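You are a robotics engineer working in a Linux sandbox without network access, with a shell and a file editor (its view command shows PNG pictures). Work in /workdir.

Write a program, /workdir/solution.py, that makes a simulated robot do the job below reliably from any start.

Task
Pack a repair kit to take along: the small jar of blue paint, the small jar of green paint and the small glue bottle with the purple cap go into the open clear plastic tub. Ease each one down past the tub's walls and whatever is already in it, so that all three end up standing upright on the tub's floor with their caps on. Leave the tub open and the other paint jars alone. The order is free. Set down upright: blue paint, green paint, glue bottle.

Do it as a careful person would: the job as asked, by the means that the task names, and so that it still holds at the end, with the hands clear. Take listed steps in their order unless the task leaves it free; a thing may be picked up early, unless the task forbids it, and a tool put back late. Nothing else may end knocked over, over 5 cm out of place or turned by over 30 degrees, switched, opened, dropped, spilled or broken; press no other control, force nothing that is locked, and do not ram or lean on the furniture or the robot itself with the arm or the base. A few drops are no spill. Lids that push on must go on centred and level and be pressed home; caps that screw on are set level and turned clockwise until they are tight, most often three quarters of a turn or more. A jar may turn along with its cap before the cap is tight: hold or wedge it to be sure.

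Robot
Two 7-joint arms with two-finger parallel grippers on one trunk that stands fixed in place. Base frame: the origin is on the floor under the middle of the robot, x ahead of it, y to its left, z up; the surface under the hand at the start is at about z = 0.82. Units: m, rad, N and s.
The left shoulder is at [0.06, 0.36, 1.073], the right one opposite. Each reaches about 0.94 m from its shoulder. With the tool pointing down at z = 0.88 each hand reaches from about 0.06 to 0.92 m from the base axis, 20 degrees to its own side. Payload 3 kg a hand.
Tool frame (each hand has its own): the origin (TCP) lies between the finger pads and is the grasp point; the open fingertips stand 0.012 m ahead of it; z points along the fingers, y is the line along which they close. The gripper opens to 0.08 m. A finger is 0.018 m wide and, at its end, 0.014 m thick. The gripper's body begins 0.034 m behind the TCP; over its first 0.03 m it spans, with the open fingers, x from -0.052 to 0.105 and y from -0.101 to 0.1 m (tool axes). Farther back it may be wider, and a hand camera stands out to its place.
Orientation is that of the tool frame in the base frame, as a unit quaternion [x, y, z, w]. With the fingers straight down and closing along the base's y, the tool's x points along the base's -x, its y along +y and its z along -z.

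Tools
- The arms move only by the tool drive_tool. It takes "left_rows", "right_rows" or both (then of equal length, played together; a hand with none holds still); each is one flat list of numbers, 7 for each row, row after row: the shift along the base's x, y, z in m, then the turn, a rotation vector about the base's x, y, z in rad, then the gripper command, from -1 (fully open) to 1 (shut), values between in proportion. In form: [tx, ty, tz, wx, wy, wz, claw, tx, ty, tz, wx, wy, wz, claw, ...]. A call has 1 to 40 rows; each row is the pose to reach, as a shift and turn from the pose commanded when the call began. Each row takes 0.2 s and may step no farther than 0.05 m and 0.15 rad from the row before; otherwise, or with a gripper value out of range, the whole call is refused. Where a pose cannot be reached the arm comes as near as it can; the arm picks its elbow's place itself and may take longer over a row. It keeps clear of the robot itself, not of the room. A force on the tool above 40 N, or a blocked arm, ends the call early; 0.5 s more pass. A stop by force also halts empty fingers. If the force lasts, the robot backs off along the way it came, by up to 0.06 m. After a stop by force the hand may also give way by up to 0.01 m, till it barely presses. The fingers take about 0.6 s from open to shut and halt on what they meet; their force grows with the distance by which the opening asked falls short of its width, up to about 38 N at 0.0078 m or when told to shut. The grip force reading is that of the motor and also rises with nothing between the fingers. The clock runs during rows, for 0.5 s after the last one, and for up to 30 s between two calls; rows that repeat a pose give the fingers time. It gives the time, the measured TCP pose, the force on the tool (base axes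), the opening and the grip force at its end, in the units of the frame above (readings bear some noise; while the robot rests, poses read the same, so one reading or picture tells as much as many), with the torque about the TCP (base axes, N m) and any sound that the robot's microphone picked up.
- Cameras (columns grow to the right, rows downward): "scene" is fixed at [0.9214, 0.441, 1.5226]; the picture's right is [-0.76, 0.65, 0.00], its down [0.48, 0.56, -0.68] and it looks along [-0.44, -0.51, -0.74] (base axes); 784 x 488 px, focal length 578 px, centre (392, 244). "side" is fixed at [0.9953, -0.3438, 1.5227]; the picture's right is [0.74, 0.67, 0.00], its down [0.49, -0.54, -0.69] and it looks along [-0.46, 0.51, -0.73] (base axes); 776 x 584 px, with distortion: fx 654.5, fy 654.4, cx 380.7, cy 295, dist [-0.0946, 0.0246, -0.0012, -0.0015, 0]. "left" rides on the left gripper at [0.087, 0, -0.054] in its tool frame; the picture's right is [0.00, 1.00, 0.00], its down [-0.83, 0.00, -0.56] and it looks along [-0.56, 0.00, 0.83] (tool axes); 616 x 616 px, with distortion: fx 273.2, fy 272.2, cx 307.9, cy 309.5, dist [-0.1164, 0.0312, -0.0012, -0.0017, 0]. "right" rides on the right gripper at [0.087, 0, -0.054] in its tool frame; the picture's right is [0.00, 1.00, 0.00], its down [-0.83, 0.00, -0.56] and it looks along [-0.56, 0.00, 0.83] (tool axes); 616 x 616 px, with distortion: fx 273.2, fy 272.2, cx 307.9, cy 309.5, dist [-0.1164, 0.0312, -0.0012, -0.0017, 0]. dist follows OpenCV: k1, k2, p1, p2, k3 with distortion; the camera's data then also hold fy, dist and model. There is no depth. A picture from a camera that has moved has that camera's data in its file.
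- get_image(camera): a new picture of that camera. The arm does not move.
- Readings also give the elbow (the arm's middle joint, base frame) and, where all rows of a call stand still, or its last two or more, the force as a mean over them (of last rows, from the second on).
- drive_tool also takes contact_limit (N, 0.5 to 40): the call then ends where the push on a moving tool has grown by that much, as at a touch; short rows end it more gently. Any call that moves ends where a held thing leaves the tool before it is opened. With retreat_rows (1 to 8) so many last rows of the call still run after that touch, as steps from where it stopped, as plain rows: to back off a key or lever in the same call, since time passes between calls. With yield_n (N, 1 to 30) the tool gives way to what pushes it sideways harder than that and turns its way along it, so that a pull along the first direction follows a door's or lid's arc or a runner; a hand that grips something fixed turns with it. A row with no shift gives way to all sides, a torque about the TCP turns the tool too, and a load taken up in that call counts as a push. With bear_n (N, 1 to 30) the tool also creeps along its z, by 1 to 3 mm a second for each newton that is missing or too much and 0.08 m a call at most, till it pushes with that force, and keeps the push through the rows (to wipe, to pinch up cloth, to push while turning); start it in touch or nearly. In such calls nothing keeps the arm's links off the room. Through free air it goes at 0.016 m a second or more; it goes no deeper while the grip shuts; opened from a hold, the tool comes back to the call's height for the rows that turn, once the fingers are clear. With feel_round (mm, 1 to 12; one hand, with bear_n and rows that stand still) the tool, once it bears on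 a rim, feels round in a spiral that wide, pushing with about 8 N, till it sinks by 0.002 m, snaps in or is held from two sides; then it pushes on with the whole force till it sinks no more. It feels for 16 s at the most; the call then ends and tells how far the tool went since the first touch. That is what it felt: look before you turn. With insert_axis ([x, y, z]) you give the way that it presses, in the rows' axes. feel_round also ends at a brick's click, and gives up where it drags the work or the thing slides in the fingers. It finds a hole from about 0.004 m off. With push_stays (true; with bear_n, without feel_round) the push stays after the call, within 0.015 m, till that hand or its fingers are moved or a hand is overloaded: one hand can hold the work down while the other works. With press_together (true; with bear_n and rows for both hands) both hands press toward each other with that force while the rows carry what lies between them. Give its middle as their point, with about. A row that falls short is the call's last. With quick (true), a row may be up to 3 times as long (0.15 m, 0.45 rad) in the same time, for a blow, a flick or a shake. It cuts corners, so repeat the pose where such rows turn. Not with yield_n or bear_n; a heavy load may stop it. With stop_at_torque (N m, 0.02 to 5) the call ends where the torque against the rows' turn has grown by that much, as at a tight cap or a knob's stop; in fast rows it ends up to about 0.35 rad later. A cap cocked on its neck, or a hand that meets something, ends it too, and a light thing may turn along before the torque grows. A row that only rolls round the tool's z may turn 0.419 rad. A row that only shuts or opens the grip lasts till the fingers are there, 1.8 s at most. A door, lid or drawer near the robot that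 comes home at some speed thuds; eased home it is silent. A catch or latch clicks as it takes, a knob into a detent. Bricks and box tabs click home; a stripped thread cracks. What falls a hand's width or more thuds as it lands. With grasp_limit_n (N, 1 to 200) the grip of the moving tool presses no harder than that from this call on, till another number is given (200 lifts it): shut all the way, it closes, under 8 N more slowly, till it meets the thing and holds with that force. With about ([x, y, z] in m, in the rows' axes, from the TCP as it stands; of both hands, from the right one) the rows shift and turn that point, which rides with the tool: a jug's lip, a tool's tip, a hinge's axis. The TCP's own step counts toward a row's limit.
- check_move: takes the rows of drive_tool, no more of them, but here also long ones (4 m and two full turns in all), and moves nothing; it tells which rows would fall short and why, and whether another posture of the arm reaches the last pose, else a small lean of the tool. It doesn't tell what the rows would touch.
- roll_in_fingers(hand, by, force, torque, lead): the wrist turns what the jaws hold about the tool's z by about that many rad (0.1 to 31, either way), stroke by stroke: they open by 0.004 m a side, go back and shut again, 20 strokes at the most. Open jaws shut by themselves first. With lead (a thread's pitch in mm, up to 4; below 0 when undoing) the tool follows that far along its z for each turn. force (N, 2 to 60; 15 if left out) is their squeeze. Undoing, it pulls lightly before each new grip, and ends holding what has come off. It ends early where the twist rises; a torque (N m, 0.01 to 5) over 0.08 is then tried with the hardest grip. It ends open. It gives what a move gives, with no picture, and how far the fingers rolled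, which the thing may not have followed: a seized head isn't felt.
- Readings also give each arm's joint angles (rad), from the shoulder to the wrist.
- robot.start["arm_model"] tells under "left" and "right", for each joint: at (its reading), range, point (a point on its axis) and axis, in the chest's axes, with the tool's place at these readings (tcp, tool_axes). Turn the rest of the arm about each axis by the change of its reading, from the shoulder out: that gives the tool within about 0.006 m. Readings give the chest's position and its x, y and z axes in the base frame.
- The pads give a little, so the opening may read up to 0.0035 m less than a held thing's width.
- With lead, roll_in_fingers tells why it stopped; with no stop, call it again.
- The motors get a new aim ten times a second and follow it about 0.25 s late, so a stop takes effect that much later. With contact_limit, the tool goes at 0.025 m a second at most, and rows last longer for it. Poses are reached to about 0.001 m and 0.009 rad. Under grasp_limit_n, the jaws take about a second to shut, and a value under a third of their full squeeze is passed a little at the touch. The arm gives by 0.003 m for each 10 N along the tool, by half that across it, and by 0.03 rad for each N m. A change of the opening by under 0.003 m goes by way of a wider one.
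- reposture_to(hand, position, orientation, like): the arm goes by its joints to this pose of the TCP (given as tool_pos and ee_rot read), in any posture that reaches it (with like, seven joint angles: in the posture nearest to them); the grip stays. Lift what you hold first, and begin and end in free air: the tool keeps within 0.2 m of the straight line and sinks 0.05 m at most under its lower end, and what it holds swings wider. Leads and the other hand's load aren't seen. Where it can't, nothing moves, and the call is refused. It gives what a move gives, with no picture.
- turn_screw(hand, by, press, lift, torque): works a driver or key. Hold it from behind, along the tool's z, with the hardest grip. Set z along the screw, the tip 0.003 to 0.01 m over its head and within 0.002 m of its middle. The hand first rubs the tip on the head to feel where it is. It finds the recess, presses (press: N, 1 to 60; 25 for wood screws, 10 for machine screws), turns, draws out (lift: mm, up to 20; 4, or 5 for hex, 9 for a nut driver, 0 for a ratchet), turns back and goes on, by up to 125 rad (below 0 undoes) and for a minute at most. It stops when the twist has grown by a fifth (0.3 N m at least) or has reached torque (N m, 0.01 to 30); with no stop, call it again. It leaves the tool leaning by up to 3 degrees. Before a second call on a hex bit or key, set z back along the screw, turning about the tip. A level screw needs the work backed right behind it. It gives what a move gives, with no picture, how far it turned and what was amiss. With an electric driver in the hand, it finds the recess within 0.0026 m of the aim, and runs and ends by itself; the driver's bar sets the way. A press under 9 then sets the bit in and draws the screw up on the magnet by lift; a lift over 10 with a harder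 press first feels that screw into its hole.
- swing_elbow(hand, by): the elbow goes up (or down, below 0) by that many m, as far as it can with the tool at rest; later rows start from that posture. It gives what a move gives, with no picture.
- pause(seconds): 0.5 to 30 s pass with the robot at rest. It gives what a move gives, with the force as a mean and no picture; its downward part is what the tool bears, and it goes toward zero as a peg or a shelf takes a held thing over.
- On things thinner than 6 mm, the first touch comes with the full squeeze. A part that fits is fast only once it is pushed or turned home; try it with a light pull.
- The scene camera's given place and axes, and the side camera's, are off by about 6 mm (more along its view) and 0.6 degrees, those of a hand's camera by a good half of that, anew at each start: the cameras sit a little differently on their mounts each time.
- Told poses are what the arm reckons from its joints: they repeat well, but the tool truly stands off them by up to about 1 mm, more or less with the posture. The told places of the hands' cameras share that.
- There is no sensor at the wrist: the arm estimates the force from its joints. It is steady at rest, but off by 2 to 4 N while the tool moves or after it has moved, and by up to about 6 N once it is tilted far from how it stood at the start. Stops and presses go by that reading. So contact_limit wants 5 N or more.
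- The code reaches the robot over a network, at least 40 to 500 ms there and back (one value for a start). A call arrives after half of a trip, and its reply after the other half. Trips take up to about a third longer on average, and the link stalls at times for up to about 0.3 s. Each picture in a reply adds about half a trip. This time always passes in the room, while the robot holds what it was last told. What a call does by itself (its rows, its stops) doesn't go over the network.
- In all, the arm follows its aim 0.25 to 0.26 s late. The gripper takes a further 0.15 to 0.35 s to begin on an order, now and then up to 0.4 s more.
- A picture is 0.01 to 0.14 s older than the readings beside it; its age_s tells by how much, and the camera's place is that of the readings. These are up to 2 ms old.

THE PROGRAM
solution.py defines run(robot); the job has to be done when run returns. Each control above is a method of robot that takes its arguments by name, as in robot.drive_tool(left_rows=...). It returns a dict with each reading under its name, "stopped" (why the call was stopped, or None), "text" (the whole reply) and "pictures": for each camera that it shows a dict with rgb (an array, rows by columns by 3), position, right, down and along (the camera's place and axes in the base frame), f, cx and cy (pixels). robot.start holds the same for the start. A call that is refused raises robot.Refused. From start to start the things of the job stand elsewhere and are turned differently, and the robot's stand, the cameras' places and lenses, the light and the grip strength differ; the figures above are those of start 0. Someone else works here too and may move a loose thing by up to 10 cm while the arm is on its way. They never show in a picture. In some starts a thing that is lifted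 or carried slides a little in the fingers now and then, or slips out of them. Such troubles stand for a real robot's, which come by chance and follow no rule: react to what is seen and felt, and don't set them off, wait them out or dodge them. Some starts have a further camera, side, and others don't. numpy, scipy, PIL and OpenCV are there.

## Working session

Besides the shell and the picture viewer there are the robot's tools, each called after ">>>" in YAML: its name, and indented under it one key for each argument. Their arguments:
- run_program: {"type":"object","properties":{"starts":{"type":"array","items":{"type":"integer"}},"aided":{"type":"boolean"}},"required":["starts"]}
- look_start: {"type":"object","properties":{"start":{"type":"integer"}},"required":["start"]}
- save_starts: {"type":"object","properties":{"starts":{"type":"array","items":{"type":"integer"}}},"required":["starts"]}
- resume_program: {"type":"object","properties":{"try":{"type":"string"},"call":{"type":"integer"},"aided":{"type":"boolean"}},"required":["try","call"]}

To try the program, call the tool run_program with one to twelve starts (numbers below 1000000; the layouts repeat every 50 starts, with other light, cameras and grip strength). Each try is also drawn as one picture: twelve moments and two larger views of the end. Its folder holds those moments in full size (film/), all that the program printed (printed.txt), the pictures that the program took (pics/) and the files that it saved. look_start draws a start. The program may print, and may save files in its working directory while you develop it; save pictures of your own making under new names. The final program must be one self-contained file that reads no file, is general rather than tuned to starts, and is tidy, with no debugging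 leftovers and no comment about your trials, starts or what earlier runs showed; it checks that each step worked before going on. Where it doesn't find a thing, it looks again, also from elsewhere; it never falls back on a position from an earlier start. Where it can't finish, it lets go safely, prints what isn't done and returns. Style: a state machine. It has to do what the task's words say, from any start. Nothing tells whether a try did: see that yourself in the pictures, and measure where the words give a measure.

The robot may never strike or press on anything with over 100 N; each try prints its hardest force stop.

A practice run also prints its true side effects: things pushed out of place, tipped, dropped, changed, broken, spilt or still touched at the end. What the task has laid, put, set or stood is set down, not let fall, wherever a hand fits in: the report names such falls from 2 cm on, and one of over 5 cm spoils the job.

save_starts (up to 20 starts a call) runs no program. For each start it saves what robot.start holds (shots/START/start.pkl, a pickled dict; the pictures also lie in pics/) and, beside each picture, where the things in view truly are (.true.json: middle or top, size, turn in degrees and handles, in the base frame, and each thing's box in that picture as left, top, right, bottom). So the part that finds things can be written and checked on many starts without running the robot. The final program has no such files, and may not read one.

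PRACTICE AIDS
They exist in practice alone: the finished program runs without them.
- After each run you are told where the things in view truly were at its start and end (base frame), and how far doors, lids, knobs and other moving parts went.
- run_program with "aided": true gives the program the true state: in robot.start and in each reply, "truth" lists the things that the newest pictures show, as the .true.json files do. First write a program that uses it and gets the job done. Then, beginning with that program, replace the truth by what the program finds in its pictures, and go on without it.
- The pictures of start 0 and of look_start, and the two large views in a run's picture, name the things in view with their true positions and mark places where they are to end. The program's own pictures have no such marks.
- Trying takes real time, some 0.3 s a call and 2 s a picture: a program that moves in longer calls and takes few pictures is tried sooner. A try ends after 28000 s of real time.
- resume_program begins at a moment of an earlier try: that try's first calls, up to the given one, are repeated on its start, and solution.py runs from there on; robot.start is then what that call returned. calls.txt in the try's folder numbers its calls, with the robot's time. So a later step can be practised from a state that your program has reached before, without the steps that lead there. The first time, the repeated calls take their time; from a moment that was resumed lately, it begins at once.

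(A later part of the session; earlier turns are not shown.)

View /workdir/v/a.png

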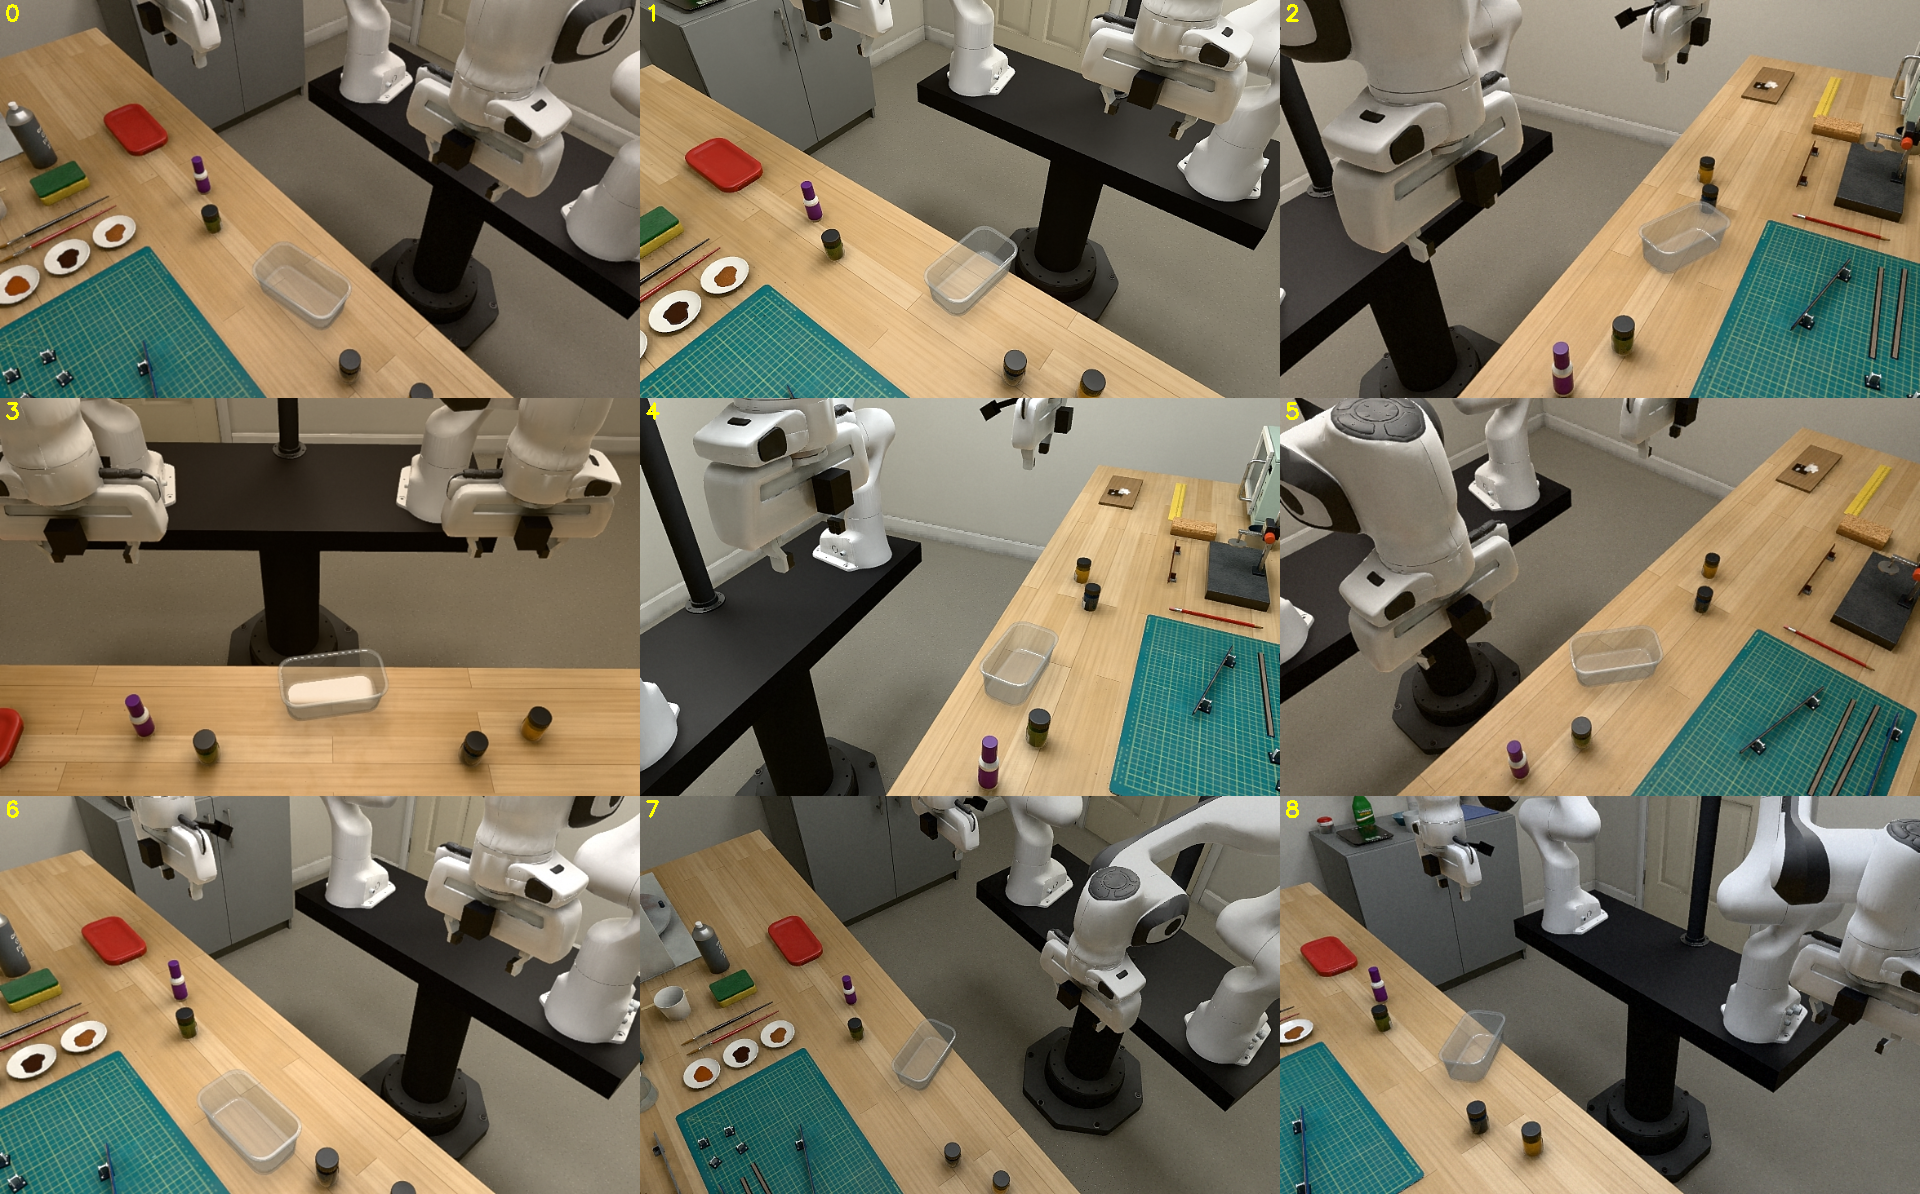

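View /workdir/v/b.png

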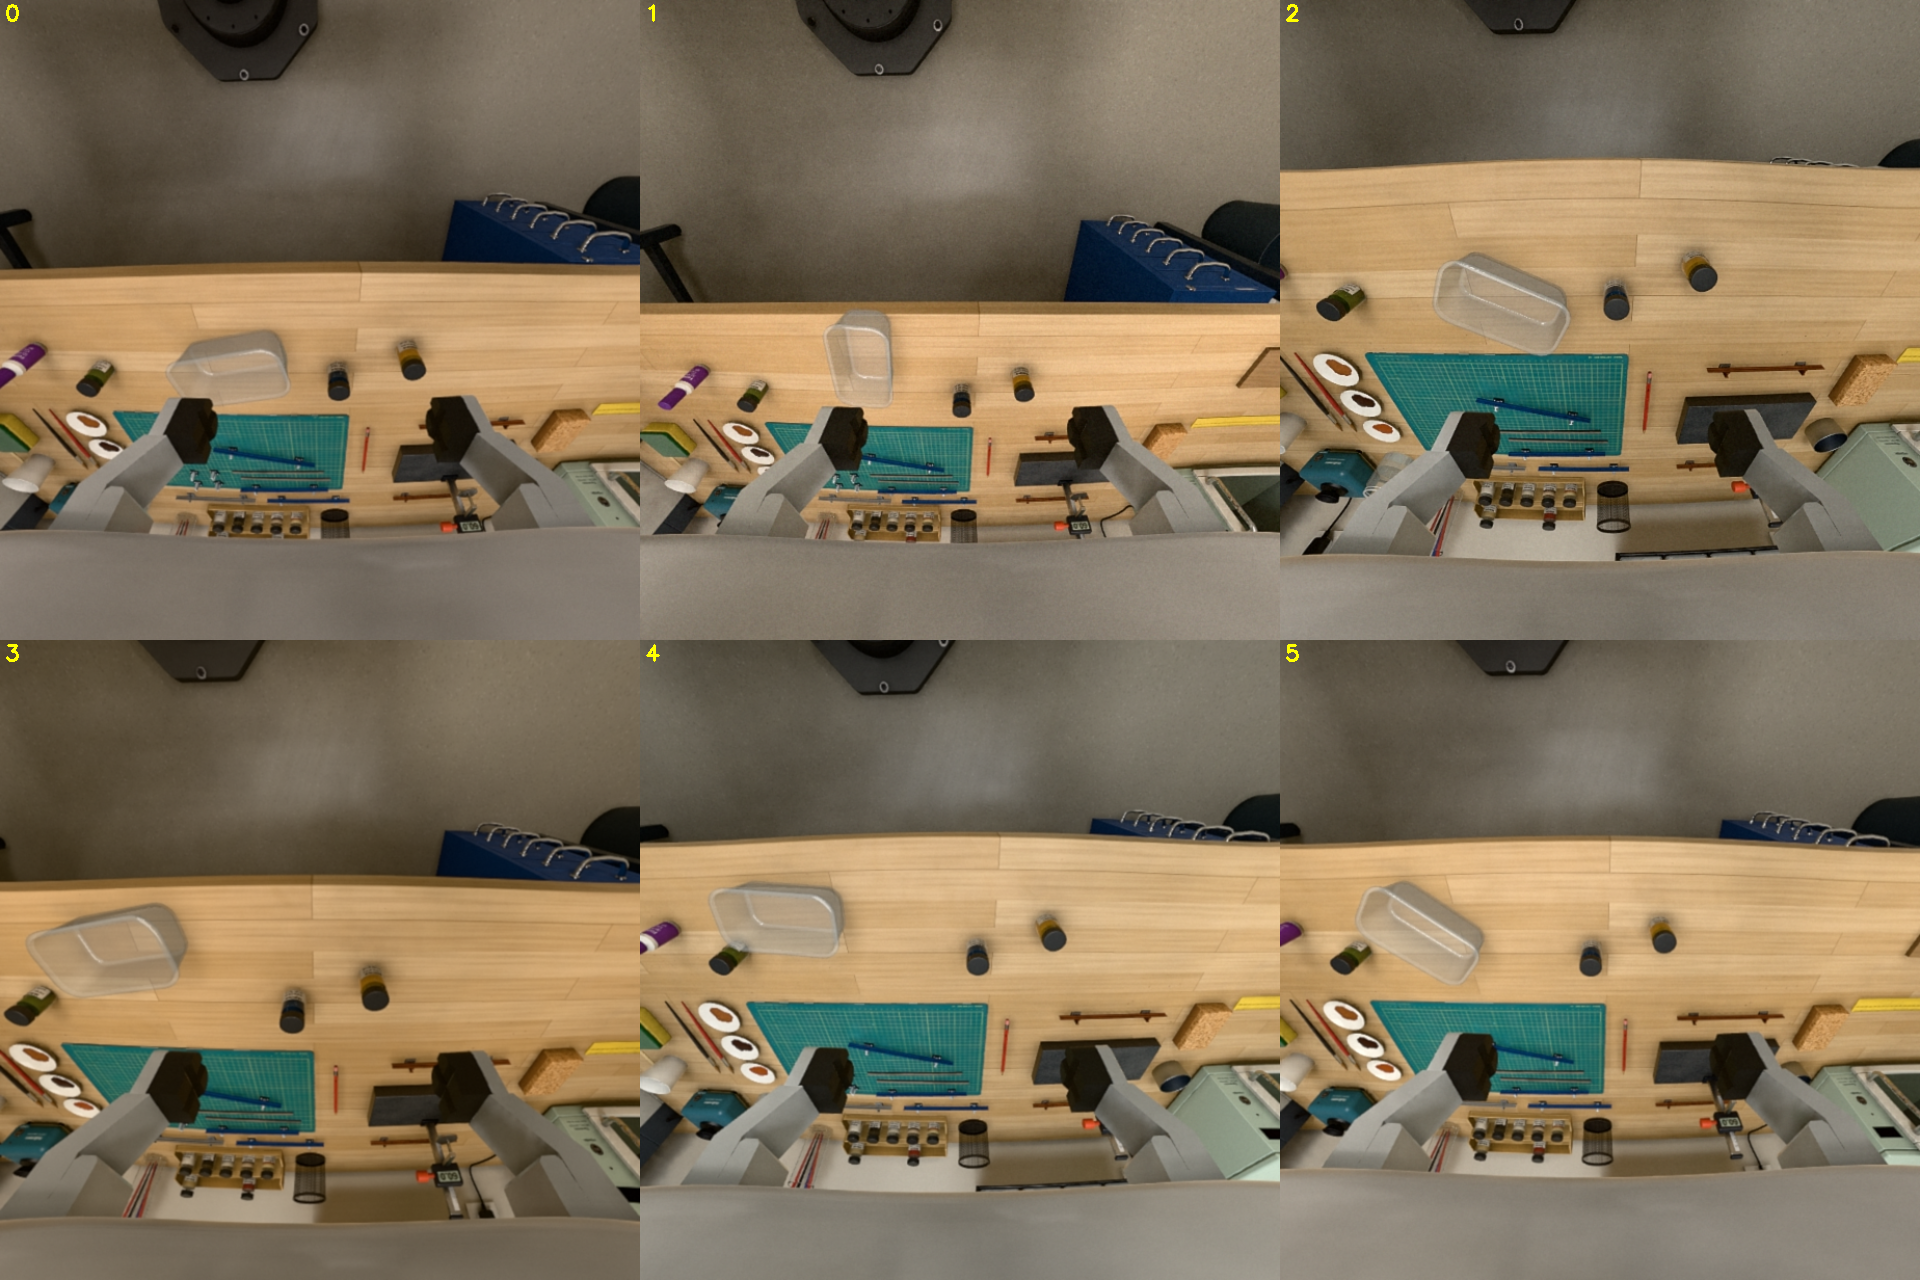

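```bash
cd /workdir; python3 - <<'E'
import pickle,numpy as np,cv2,json
from scipy.spatial.transform import Rotation as R
np.set_printoptions(precision=4,suppress=True,linewidth=200)
for s in range(30):
    st=pickle.load(open(f'/workdir/shots/{s}/start.pkl','rb'))
    o=[]
    for h in('left','right'):
        p=st['pictures'][h]; Rt=R.from_quat(st[h+'_ee_rot']).as_matrix()
        o+= [Rt.T@(p['position']-st[h+'_tool_pos']), Rt.T@p['along'],p['cx'],p['cy']]
    print(s,*o)
rows=[]
for s in [0,2,3,4,5,12,19]:
    st=pickle.load(open(f'/workdir/shots/{s}/start.pkl','rb'))
    r=[]
    for cam,names in(('left',['slate blue paint pot','yellow ochre paint pot','storage tub']),('right',['moss green paint pot','super glue bottle']),('side',['slate blue paint pot','storage tub'])):
        th={t['name']:t for t in json.load(open(f'shots/{s}/pics/000_{cam}.true.json'))['things']}
        im=st['pictures'][cam]['rgb'][:,:,::-1]
        for n in names:
            if n in th and 'box' in th[n]:
                b=th[n]['box'];c=((b[0]+b[2])/2,(b[1]+b[3])/2);w=64 if 'tub' not in n else 180
                r.append(cv2.resize(cv2.getRectSubPix(np.ascontiguousarray(im),(w,w),c),(256,256),interpolation=cv2.INTER_CUBIC))
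            else: r.append(np.zeros((256,256,3),np.uint8))
    rows.append(np.hstack(r))
cv2.imwrite('v/a.png',np.vstack(rows))
E
```

```text
0 [ 0.0865  0.0003 -0.0541] [-0.563   0.0015  0.8265] 307.9 309.5 [ 0.0857  0.0003 -0.0533] [-0.5622  0.0023  0.827 ] 307.9 309.5
1 [ 0.0867 -0.0002 -0.0539] [-0.5627 -0.0013  0.8267] 307.9 309.5 [ 0.0871 -0.0007 -0.0534] [-0.5623 -0.0007  0.8269] 307.9 309.5
2 [ 0.0865  0.0003 -0.0537] [-0.5616  0.0003  0.8274] 307.9 309.5 [ 0.0875  0.0011 -0.0533] [-0.5618 -0.0002  0.8273] 307.9 309.5
3 [ 0.0868 -0.0003 -0.0539] [-0.5633  0.0019  0.8263] 307.9 309.5 [ 0.0863 -0.0011 -0.0531] [-0.5634  0.001   0.8262] 307.9 309.5
4 [ 0.0868 -0.0001 -0.054 ] [-0.5627 -0.0018  0.8266] 307.9 309.5 [ 0.0867 -0.0007 -0.0535] [-0.5628 -0.0025  0.8267] 307.9 309.5
5 [ 0.087   0.     -0.0535] [-0.5614  0.0021  0.8276] 307.9 309.5 [ 0.0862  0.0009 -0.0534] [-0.5615  0.0017  0.8275] 307.9 309.5
6 [ 0.0868 -0.0004 -0.054 ] [-0.5613 -0.0004  0.8276] 307.9 309.5 [ 0.086  -0.001  -0.0535] [-0.5615 -0.0007  0.8275] 307.9 309.5
7 [ 0.0868 -0.0005 -0.0538] [-0.5614 -0.0003  0.8275] 307.9 309.5 [ 0.0866 -0.0007 -0.0531] [-0.562  -0.0007  0.8272] 307.9 309.5
8 [ 0.0865  0.0002 -0.0533] [-0.5621 -0.0012  0.8271] 307.9 309.5 [ 0.0872 -0.0007 -0.0533] [-0.5625 -0.0004  0.8268] 307.9 309.5
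9 [ 0.0867  0.0002 -0.0541] [-0.562  -0.0001  0.8271] 307.9 309.5 [ 0.0874  0.0002 -0.0532] [-0.5619  0.0005  0.8272] 307.9 309.5
10 [ 0.0868 -0.0003 -0.0537] [-0.5625  0.0008  0.8268] 307.9 309.5 [ 0.0869 -0.0012 -0.0534] [-0.5625  0.0011  0.8268] 307.9 309.5
11 [ 0.0862 -0.0001 -0.0537] [-0.5623 -0.0007  0.827 ] 307.9 309.5 [ 0.0858  0.0004 -0.0532] [-0.562  -0.0007  0.8271] 307.9 309.5
12 [ 0.0868  0.0002 -0.0539] [-0.5619 -0.0003  0.8272] 307.9 309.5 [ 0.0876  0.0001 -0.0532] [-0.563  -0.0002  0.8265] 307.9 309.5
13 [ 0.0865  0.     -0.0539] [-0.5622  0.0012  0.827 ] 307.9 309.5 [ 0.0869  0.0007 -0.0534] [-0.5622  0.0018  0.827 ] 307.9 309.5
14 [ 0.0866  0.0002 -0.0539] [-0.5624 -0.0006  0.827 ] 307.9 309.5 [ 0.0873  0.0004 -0.0534] [-0.563   0.001   0.8264] 307.9 309.5
15 [ 0.0864  0.0002 -0.0538] [-0.5625 -0.0007  0.8267] 307.9 309.5 [ 0.086   0.0004 -0.0536] [-0.5633 -0.0003  0.8263] 307.9 309.5
16 [ 0.0865  0.0004 -0.054 ] [-0.5626 -0.0016  0.8267] 307.9 309.5 [ 0.0873  0.0008 -0.0535] [-0.5626 -0.0002  0.8267] 307.9 309.5
17 [ 0.0865  0.0001 -0.0537] [-0.5621 -0.0006  0.8271] 307.9 309.5 [ 0.0872  0.0005 -0.0534] [-0.5618 -0.002   0.8273] 307.9 309.5
18 [ 0.0865  0.     -0.0541] [-0.5615 -0.0005  0.8276] 307.9 309.5 [ 0.0856  0.0003 -0.0536] [-0.5607  0.0008  0.8279] 307.9 309.5
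19 [ 0.0869 -0.0002 -0.054 ] [-0.5622 -0.0002  0.8269] 307.9 309.5 [ 0.0874  0.     -0.0536] [-0.5612 -0.0006  0.8277] 307.9 309.5
20 [ 0.0868 -0.0003 -0.0535] [-0.562   0.001   0.8271] 307.9 309.5 [ 0.0869 -0.0006 -0.053 ] [-0.5623  0.0012  0.827 ] 307.9 309.5
21 [ 0.0866 -0.0001 -0.0536] [-0.5629 -0.0016  0.8266] 307.9 309.5 [ 0.0864 -0.0009 -0.0533] [-0.5633 -0.002   0.8263] 307.9 309.5
22 [ 0.0869  0.     -0.054 ] [-0.5631 -0.0004  0.8265] 307.9 309.5 [ 0.0878 -0.0002 -0.0533] [-0.563  -0.0008  0.8264] 307.9 309.5
23 [ 0.0867  0.0003 -0.0536] [-0.5624 -0.0017  0.8269] 307.9 309.5 [ 0.0865  0.0005 -0.0533] [-0.5617 -0.0002  0.8274] 307.9 309.5
24 [ 0.0863 -0.0001 -0.0539] [-0.5645  0.0007  0.8255] 307.9 309.5 [ 0.0855  0.0002 -0.053 ] [-0.5639  0.0005  0.8259] 307.9 309.5
25 [ 0.0871 -0.0003 -0.0537] [-0.5629  0.0009  0.8265] 307.9 309.5 [ 0.086  -0.0007 -0.0533] [-0.5625  0.0006  0.8268] 307.9 309.5
26 [ 0.0869  0.     -0.0536] [-0.563   0.0017  0.8264] 307.9 309.5 [ 0.0873  0.     -0.0534] [-0.5621  0.0017  0.827 ] 307.9 309.5
27 [ 0.0868 -0.0003 -0.0537] [-0.5633 -0.0016  0.8263] 307.9 309.5 [ 0.0859 -0.0005 -0.0536] [-0.5633 -0.0018  0.8263] 307.9 309.5
28 [ 0.0867  0.     -0.0537] [-0.5633 -0.0014  0.8263] 307.9 309.5 [ 0.0871  0.001  -0.0533] [-0.5624 -0.0006  0.8269] 307.9 309.5
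29 [ 0.0869 -0.0001 -0.054 ] [-0.5618 -0.0008  0.8273] 307.9 309.5 [ 0.0876 -0.0007 -0.0535] [-0.5624 -0.0008  0.8269] 307.9 309.5
```

View /workdir/v/a.png

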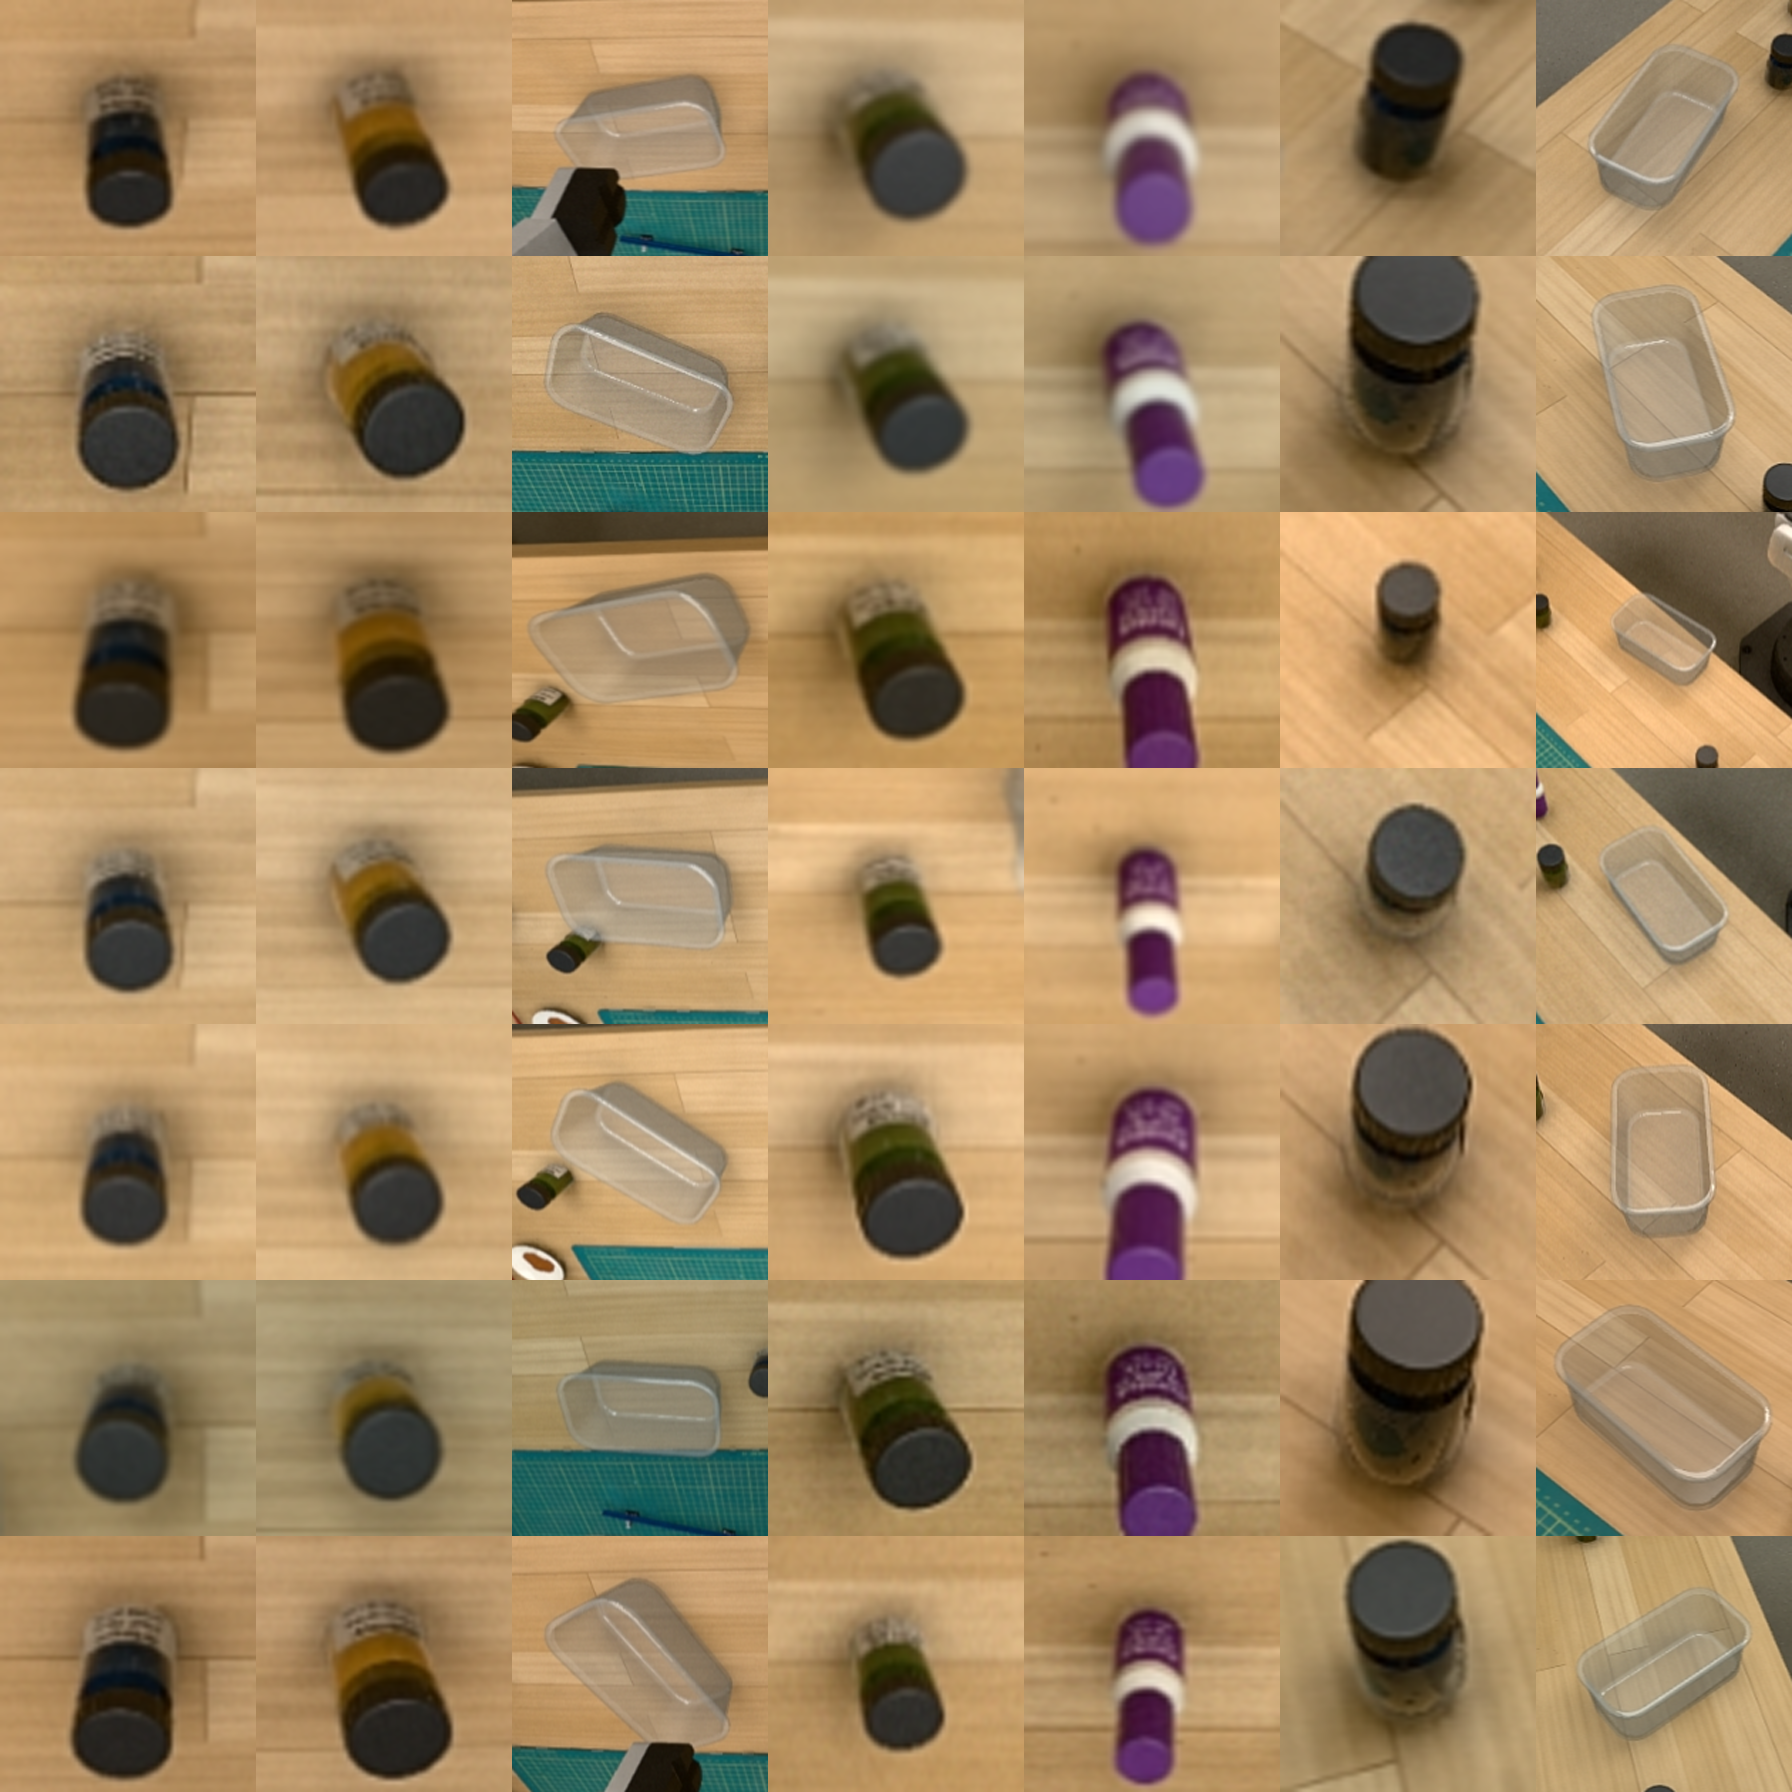

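```bash
cd /workdir
cat > solution.py <<'E'
import numpy as np, time, pickle
from scipy.spatial.transform import Rotation as R
DOWN=R.from_quat([0,1,0,0])
def run(robot):
    st={'r':robot.start}
    def pose(h):
        r=st['r']; return np.array(r[h+'_tool_pos']),R.from_quat(r[h+'_ee_rot'])
    def move(h,p,rot,g=-1,**k):
        p0,r0=pose(h); d=np.array(p)-p0; w=(rot*r0.inv()).as_rotvec()
        n=int(max(1,np.ceil(np.linalg.norm(d)/.04),np.ceil(np.linalg.norm(w)/.14)))
        rows=[]
        for i in range(1,n+1): rows+=list(d*i/n)+list(w*i/n)+[g]
        rows+=rows[-7:]
        t=time.time()
        r=robot.drive_tool(**{h+'_rows':[float(x) for x in rows]},**k); st['r']=r
        print('move',h,p,time.time()-t,list(r.get('pictures',{})),list(r.keys()));print(r['text'])
        return r
    shots=[]
    def pic(c):
        r=robot.get_image(camera=c); shots.append((c,r['pictures'][c],{k:v for k,v in st['r'].items() if k not in('pictures','arm_model')})); 
        return r
    move('left',[.5,.12,1.1],DOWN)
    r=pic('left'); print(r['text'],r.keys())
    print(robot.check_move(left_rows=[.35,-.1,-.2,0,0,0,-1]))
    # right camera looks at the left gripper
    lean=R.from_rotvec([0,0,np.pi/2])*R.from_rotvec([0,-np.radians(56),0])*DOWN
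    move('right',[.5,-.2,1.15],R.from_rotvec([0,0,np.pi/2])*DOWN)
    move('right',[.5,-.10,1.165],lean)
    pic('right')
    for a in (45,90,135):
        move('left',[.5,.12,1.1],R.from_rotvec([0,0,np.radians(a)])*DOWN,g=0.15 if a>=90 else -1)
        pic('right')
    move('left',[.5,.12,1.1],DOWN,g=.15);pic('right')
    move('left',[.5,.12,1.1],R.from_rotvec([0,0,np.radians(-90)])*DOWN,g=.15);pic('right')
    move('left',[.5,.12,1.1],R.from_rotvec([0,0,np.radians(-90)])*DOWN,g=-1);pic('right')
    pickle.dump(shots,open('shots.pkl','wb'))
E
```

```text
(no output)
```

>>> run_program:
  starts: [0]
  aided: true

```text
start 0: the program ran to its end; ended at 28 s after 18 calls; force stops 0; side effects: none; picture: runs/003_start0/film.png
truly, at the start (base frame, m): slate blue paint pot middle [0.7, 0.25, 0.845], turned -90.0 degrees; carry box top [0.668, 0.1, 0.824], turned -78.0 degrees; moss green paint pot middle [0.7, -0.13, 0.845], turned -90.0 degrees; super glue bottle middle [0.66, -0.23, 0.862], turned -90.0 degrees; super glue cap middle [0.66, -0.23, 0.892], turned -90.0 degrees; moss green pot lid middle [0.7, -0.13, 0.868], turned -90.0 degrees; yellow ochre pot lid middle [0.66, 0.35, 0.868], turned -90.0 degrees; slate blue pot lid middle [0.7, 0.25, 0.868], turned -90.0 degrees; yellow ochre paint pot middle [0.66, 0.35, 0.845], turned -90.0 degrees; storage tub middle [0.668, 0.1, 0.85], turned -78.0 degrees; pigment dish middle [0.85, -0.24, 0.826], turned -90.0 degrees; lid middle [0.68, -0.5, 0.833], turned -90.0 degrees; primer spray button middle [0.88, -0.535, 0.972], slid to -0.0 (shut 0.0, open 0.003); scouring sponge middle [0.88, -0.43, 0.836]; brown paint dish middle [0.94, -0.24, 0.826], turned -90.0 degrees; red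 paint brush middle [0.93, -0.31, 0.825], turned 0.0 degrees
truly, at the end (base frame, m): slate blue paint pot middle [0.7, 0.25, 0.845], turned -90.0 degrees; carry box top [0.668, 0.1, 0.824], turned -78.0 degrees; moss green paint pot middle [0.7, -0.13, 0.845], turned -90.0 degrees; super glue bottle middle [0.66, -0.23, 0.862], turned -90.0 degrees; storage tub middle [0.668, 0.1, 0.85], turned -78.0 degrees; slate blue pot lid middle [0.7, 0.25, 0.868], turned -90.0 degrees; super glue cap middle [0.66, -0.23, 0.892], turned -90.0 degrees; moss green pot lid middle [0.7, -0.13, 0.868], turned -90.0 degrees; yellow ochre pot lid middle [0.66, 0.35, 0.868], turned -90.0 degrees; yellow ochre paint pot middle [0.66, 0.35, 0.845], turned -90.0 degrees
truly, parts that move: primer spray button slides from 0 (shut) to 3 (open) mm: -0 at the start, -0 to -0 on the way, -0 at the end
 [] ['stopped', 'text', 'clock', 'left_tool_pos', 'left_ee_rot', 'left_contact_force', 'left_moment', 'left_finger_gap', 'left_grip_force', 'left_joint angles', 'left_elbow', 'right_tool_pos', 'right_ee_rot', 'right_contact_force', 'right_moment', 'right_finger_gap', 'right_grip_force', 'right_joint angles', 'right_elbow', "left joints allow a turn about the tool's z of", 'chest position', 'chest axes', 'truth', 'pictures']
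clock: 24.8
left_tool_pos: [0.4999, 0.1197, 1.0996]
left_ee_rot: [0.705, 0.709, 0.0, -0.001]
left_contact_force: [-1.2, 1.2, 1.8]
left_moment: [-0.07, -0.19, -0.2]
left_finger_gap: 0.0337
left_grip_force: 0.1
left_joint angles: [-0.848, -0.508, 1.19, 2.15, 0.496, 1.239, -1.447]
left_elbow: [0.0341, 0.2139, 1.364]
right_tool_pos: [0.5003, -0.0999, 1.1653]
right_ee_rot: [0.626, -0.624, -0.331, -0.33]
right_contact_force: [0.3, -1.7, -1.8]
right_moment: [0.28, -0.24, -0.09]
right_finger_gap: 0.0799
right_grip_force: 0.1
right_joint angles: [0.449, -0.291, -0.152, 2.327, 1.065, 1.061, -1.815]
right_elbow: [0.054, -0.3772, 1.3991]
left joints allow a turn about the tool's z of: [2.443, -4.014]
chest position: [0.0002, -0.0, 1.0729]
chest axes: [[1.0, 0.0, 0.0], [0.0, 1.0, 0.0], [0.0, 0.0, 1.0]]
move left [0.5, 0.12, 1.1] 1.5340757369995117 [] ['stopped', 'text', 'clock', 'left_tool_pos', 'left_ee_rot', 'left_contact_force', 'left_moment', 'left_finger_gap', 'left_grip_force', 'left_joint angles', 'left_elbow', 'right_tool_pos', 'right_ee_rot', 'right_contact_force', 'right_moment', 'right_finger_gap', 'right_grip_force', 'right_joint angles', 'right_elbow', "left joints allow a turn about the tool's z of", 'chest position', 'chest axes', 'truth', 'pictures']
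clock: 27.1
left_tool_pos: [0.4999, 0.1196, 1.0997]
left_ee_rot: [0.708, 0.706, 0.0, -0.001]
left_contact_force: [-0.3, -1.3, 1.7]
left_moment: [0.09, 0.01, -0.15]
left_finger_gap: 0.0797
left_grip_force: 0.1
left_joint angles: [-0.846, -0.506, 1.19, 2.15, 0.494, 1.237, -1.452]
left_elbow: [0.0341, 0.2149, 1.364]
right_tool_pos: [0.5002, -0.1, 1.1654]
right_ee_rot: [0.626, -0.624, -0.331, -0.33]
right_contact_force: [0.2, -1.6, -1.6]
right_moment: [0.32, -0.21, -0.05]
right_finger_gap: 0.0799
right_grip_force: 0.1
right_joint angles: [0.449, -0.291, -0.152, 2.327, 1.065, 1.061, -1.815]
right_elbow: [0.054, -0.3772, 1.3991]
left joints allow a turn about the tool's z of: [2.443, -4.014]
chest position: [0.0001, -0.0, 1.0729]
chest axes: [[1.0, 0.0, 0.0], [0.0, 1.0, 0.0], [0.0, 0.0, 1.0]]
```

```bash
cd /workdir; ls -R runs/003_start0; cat runs/003_start0/calls.txt; grep -v -E "^(left_|right_|chest)" runs/003_start0/printed.txt | cut -c1-400 | head -40; python3 - <<'E'
import pickle,cv2,numpy as np
S=pickle.load(open('/workdir/runs/003_start0/shots.pkl','rb'))
ims=[s[1]['rgb'][:,:,::-1] for s in S]
while len(ims)%3: ims.append(ims[0]*0)
cv2.imwrite('/workdir/v/a.png',np.vstack([np.hstack(ims[i:i+3]) for i in range(0,len(ims),3)]))
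E
```

```text
runs/003_start0:
calls.txt
film
film.png
pics
printed.txt
shots.pkl
solution.py

runs/003_start0/film:
00_0s.png
01_6s.png
02_6s.png
03_11s.png
04_11s.png
05_16s.png
06_16s.png
07_21s.png
08_21s.png
09_27s.png
10_27s.png
11_28s.png

runs/003_start0/pics:
000_left.json
000_left.png
000_right.json
000_right.png
000_scene.json
000_scene.png
000_side.json
000_side.png
002_left.json
002_left.png
007_right.json
007_right.png
009_right.json
009_right.png
012_right.json
012_right.png
015_right.json
015_right.png
017_right.json
017_right.png
020_right.json
020_right.png
023_right.json
023_right.png
1 1.5 s drive_tool
2 1.8 s get_image
3 2.2 s check_move
4 5.6 s drive_tool
5 8.0 s drive_tool
6 8.2 s get_image
7 10.6 s drive_tool
8 10.9 s get_image
9 13.2 s drive_tool
10 13.5 s get_image
11 16.2 s drive_tool
12 16.5 s get_image
13 21.0 s drive_tool
14 21.3 s get_image
15 24.8 s drive_tool
16 25.1 s get_image
17 27.1 s drive_tool
18 27.4 s get_image
move left [0.5, 0.12, 1.1] 1.1831018924713135 [] ['stopped', 'text', 'clock', 'left_tool_pos', 'left_ee_rot', 'left_contact_force', 'left_moment', 'left_finger_gap', 'left_grip_force', 'left_joint angles', 'left_elbow', 'right_tool_pos', 'right_ee_rot', 'right_contact_force', 'right_moment', 'right_finger_gap', 'right_grip_force', 'right_joint angles', 'right_elbow', "left joints allow a turn abou
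clock: 1.5
left joints allow a turn about the tool's z of: [4.189, -1.571]
taken dict_keys(['stopped', 'text', 'taken', 'truth', 'pictures'])
{'stopped': None, 'text': 'left hand would fall short: row 1 (row 1: the arm is stretched; short by 0.064 m and 0.0 rad; no clear posture reaches the last pose from here)', 'left hand would fall short': 'row 1 (row 1: the arm is stretched; short by 0.064 m and 0.0 rad; no clear posture reaches the last pose from here)', 'truth': [{'name': 'slate blue paint pot', 'centre': [0.7, 0.25, 0.845], 'size
move right [0.5, -0.2, 1.15] 2.27567458152771 [] ['stopped', 'text', 'clock', 'left_tool_pos', 'left_ee_rot', 'left_contact_force', 'left_moment', 'left_finger_gap', 'left_grip_force', 'left_joint angles', 'left_elbow', 'right_tool_pos', 'right_ee_rot', 'right_contact_force', 'right_moment', 'right_finger_gap', 'right_grip_force', 'right_joint angles', 'right_elbow', "right joints allow a turn abo
clock: 5.6
right joints allow a turn about the tool's z of: [3.491, -2.443]
move right [0.5, -0.1, 1.165] 2.7649059295654297 [] ['stopped', 'text', 'clock', 'left_tool_pos', 'left_ee_rot', 'left_contact_force', 'left_moment', 'left_finger_gap', 'left_grip_force', 'left_joint angles', 'left_elbow', 'right_tool_pos', 'right_ee_rot', 'right_contact_force', 'right_moment', 'right_finger_gap', 'right_grip_force', 'right_joint angles', 'right_elbow', "right joints allow a turn 
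clock: 8.0
right joints allow a turn about the tool's z of: [3.84, -1.745]
move left [0.5, 0.12, 1.1] 1.7321455478668213 [] ['stopped', 'text', 'clock', 'left_tool_pos', 'left_ee_rot', 'left_contact_force', 'left_moment', 'left_finger_gap', 'left_grip_force', 'left_joint angles', 'left_elbow', 'right_tool_pos', 'right_ee_rot', 'right_contact_force', 'right_moment', 'right_finger_gap', 'right_grip_force', 'right_joint angles', 'right_elbow', "left joints allow a turn abou
clock: 10.6
left joints allow a turn about the tool's z of: [4.887, -0.873]
move left [0.5, 0.12, 1.1] 1.7473983764648438 [] ['stopped', 'text', 'clock', 'left_tool_pos', 'left_ee_rot', 'left_contact_force', 'left_moment', 'left_finger_gap', 'left_grip_force', 'left_joint angles', 'left_elbow', 'right_tool_pos', 'right_ee_rot', 'right_contact_force', 'right_moment', 'right_finger_gap', 'right_grip_force', 'right_joint angles', 'right_elbow', "left joints allow a turn abou
clock: 13.2
left joints allow a turn about the tool's z of: [5.76, 0.0]
move left [0.5, 0.12, 1.1] 2.2511837482452393 [] ['stopped', 'text', 'clock', 'left_tool_pos', 'left_ee_rot', 'left_contact_force', 'left_moment', 'left_finger_gap', 'left_grip_force', 'left_joint angles', 'left_elbow', 'right_tool_pos', 'right_ee_rot', 'right_contact_force', 'right_moment', 'right_finger_gap', 'right_grip_force', 'right_joint angles', 'right_elbow', "left joints allow a turn abou
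clock: 16.2
left joints allow a turn about the tool's z of: [6.283, 0.0]
move left [0.5, 0.12, 1.1] 3.681084156036377 [] ['stopped', 'text', 'clock', 'left_tool_pos', 'left_ee_rot', 'left_contact_force', 'left_moment', 'left_finger_gap', 'left_grip_force', 'left_joint angles', 'left_elbow', 'right_tool_pos', 'right_ee_rot', 'right_contact_force', 'right_moment', 'right_finger_gap', 'right_grip_force', 'right_joint angles', 'right_elbow', "left joints allow a turn about
clock: 21.0
left joints allow a turn about the tool's z of: [4.014, -2.443]
move left [0.5, 0.12, 1.1] 2.733219623565674 [] ['stopped', 'text', 'clock', 'left_tool_pos', 'left_ee_rot', 'left_contact_force', 'left_moment', 'left_finger_gap', 'left_grip_force', 'left_joint angles', 'left_elbow', 'right_tool_pos', 'right_ee_rot', 'right_contact_force', 'right_moment', 'right_finger_gap', 'right_grip_force', 'right_joint angles', 'right_elbow', "left joints allow a turn about
clock: 24.8
left joints allow a turn about the tool's z of: [2.443, -4.014]
move left [0.5, 0.12, 1.1] 1.5340757369995117 [] ['stopped', 'text', 'clock', 'left_tool_pos', 'left_ee_rot', 'left_contact_force', 'left_moment', 'left_finger_gap', 'left_grip_force', 'left_joint angles', 'left_elbow', 'right_tool_pos', 'right_ee_rot', 'right_contact_force', 'right_moment', 'right_finger_gap', 'right_grip_force', 'right_joint angles', 'right_elbow', "left joints allow a turn abou
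clock: 27.1
left joints allow a turn about the tool's z of: [2.443, -4.014]
```

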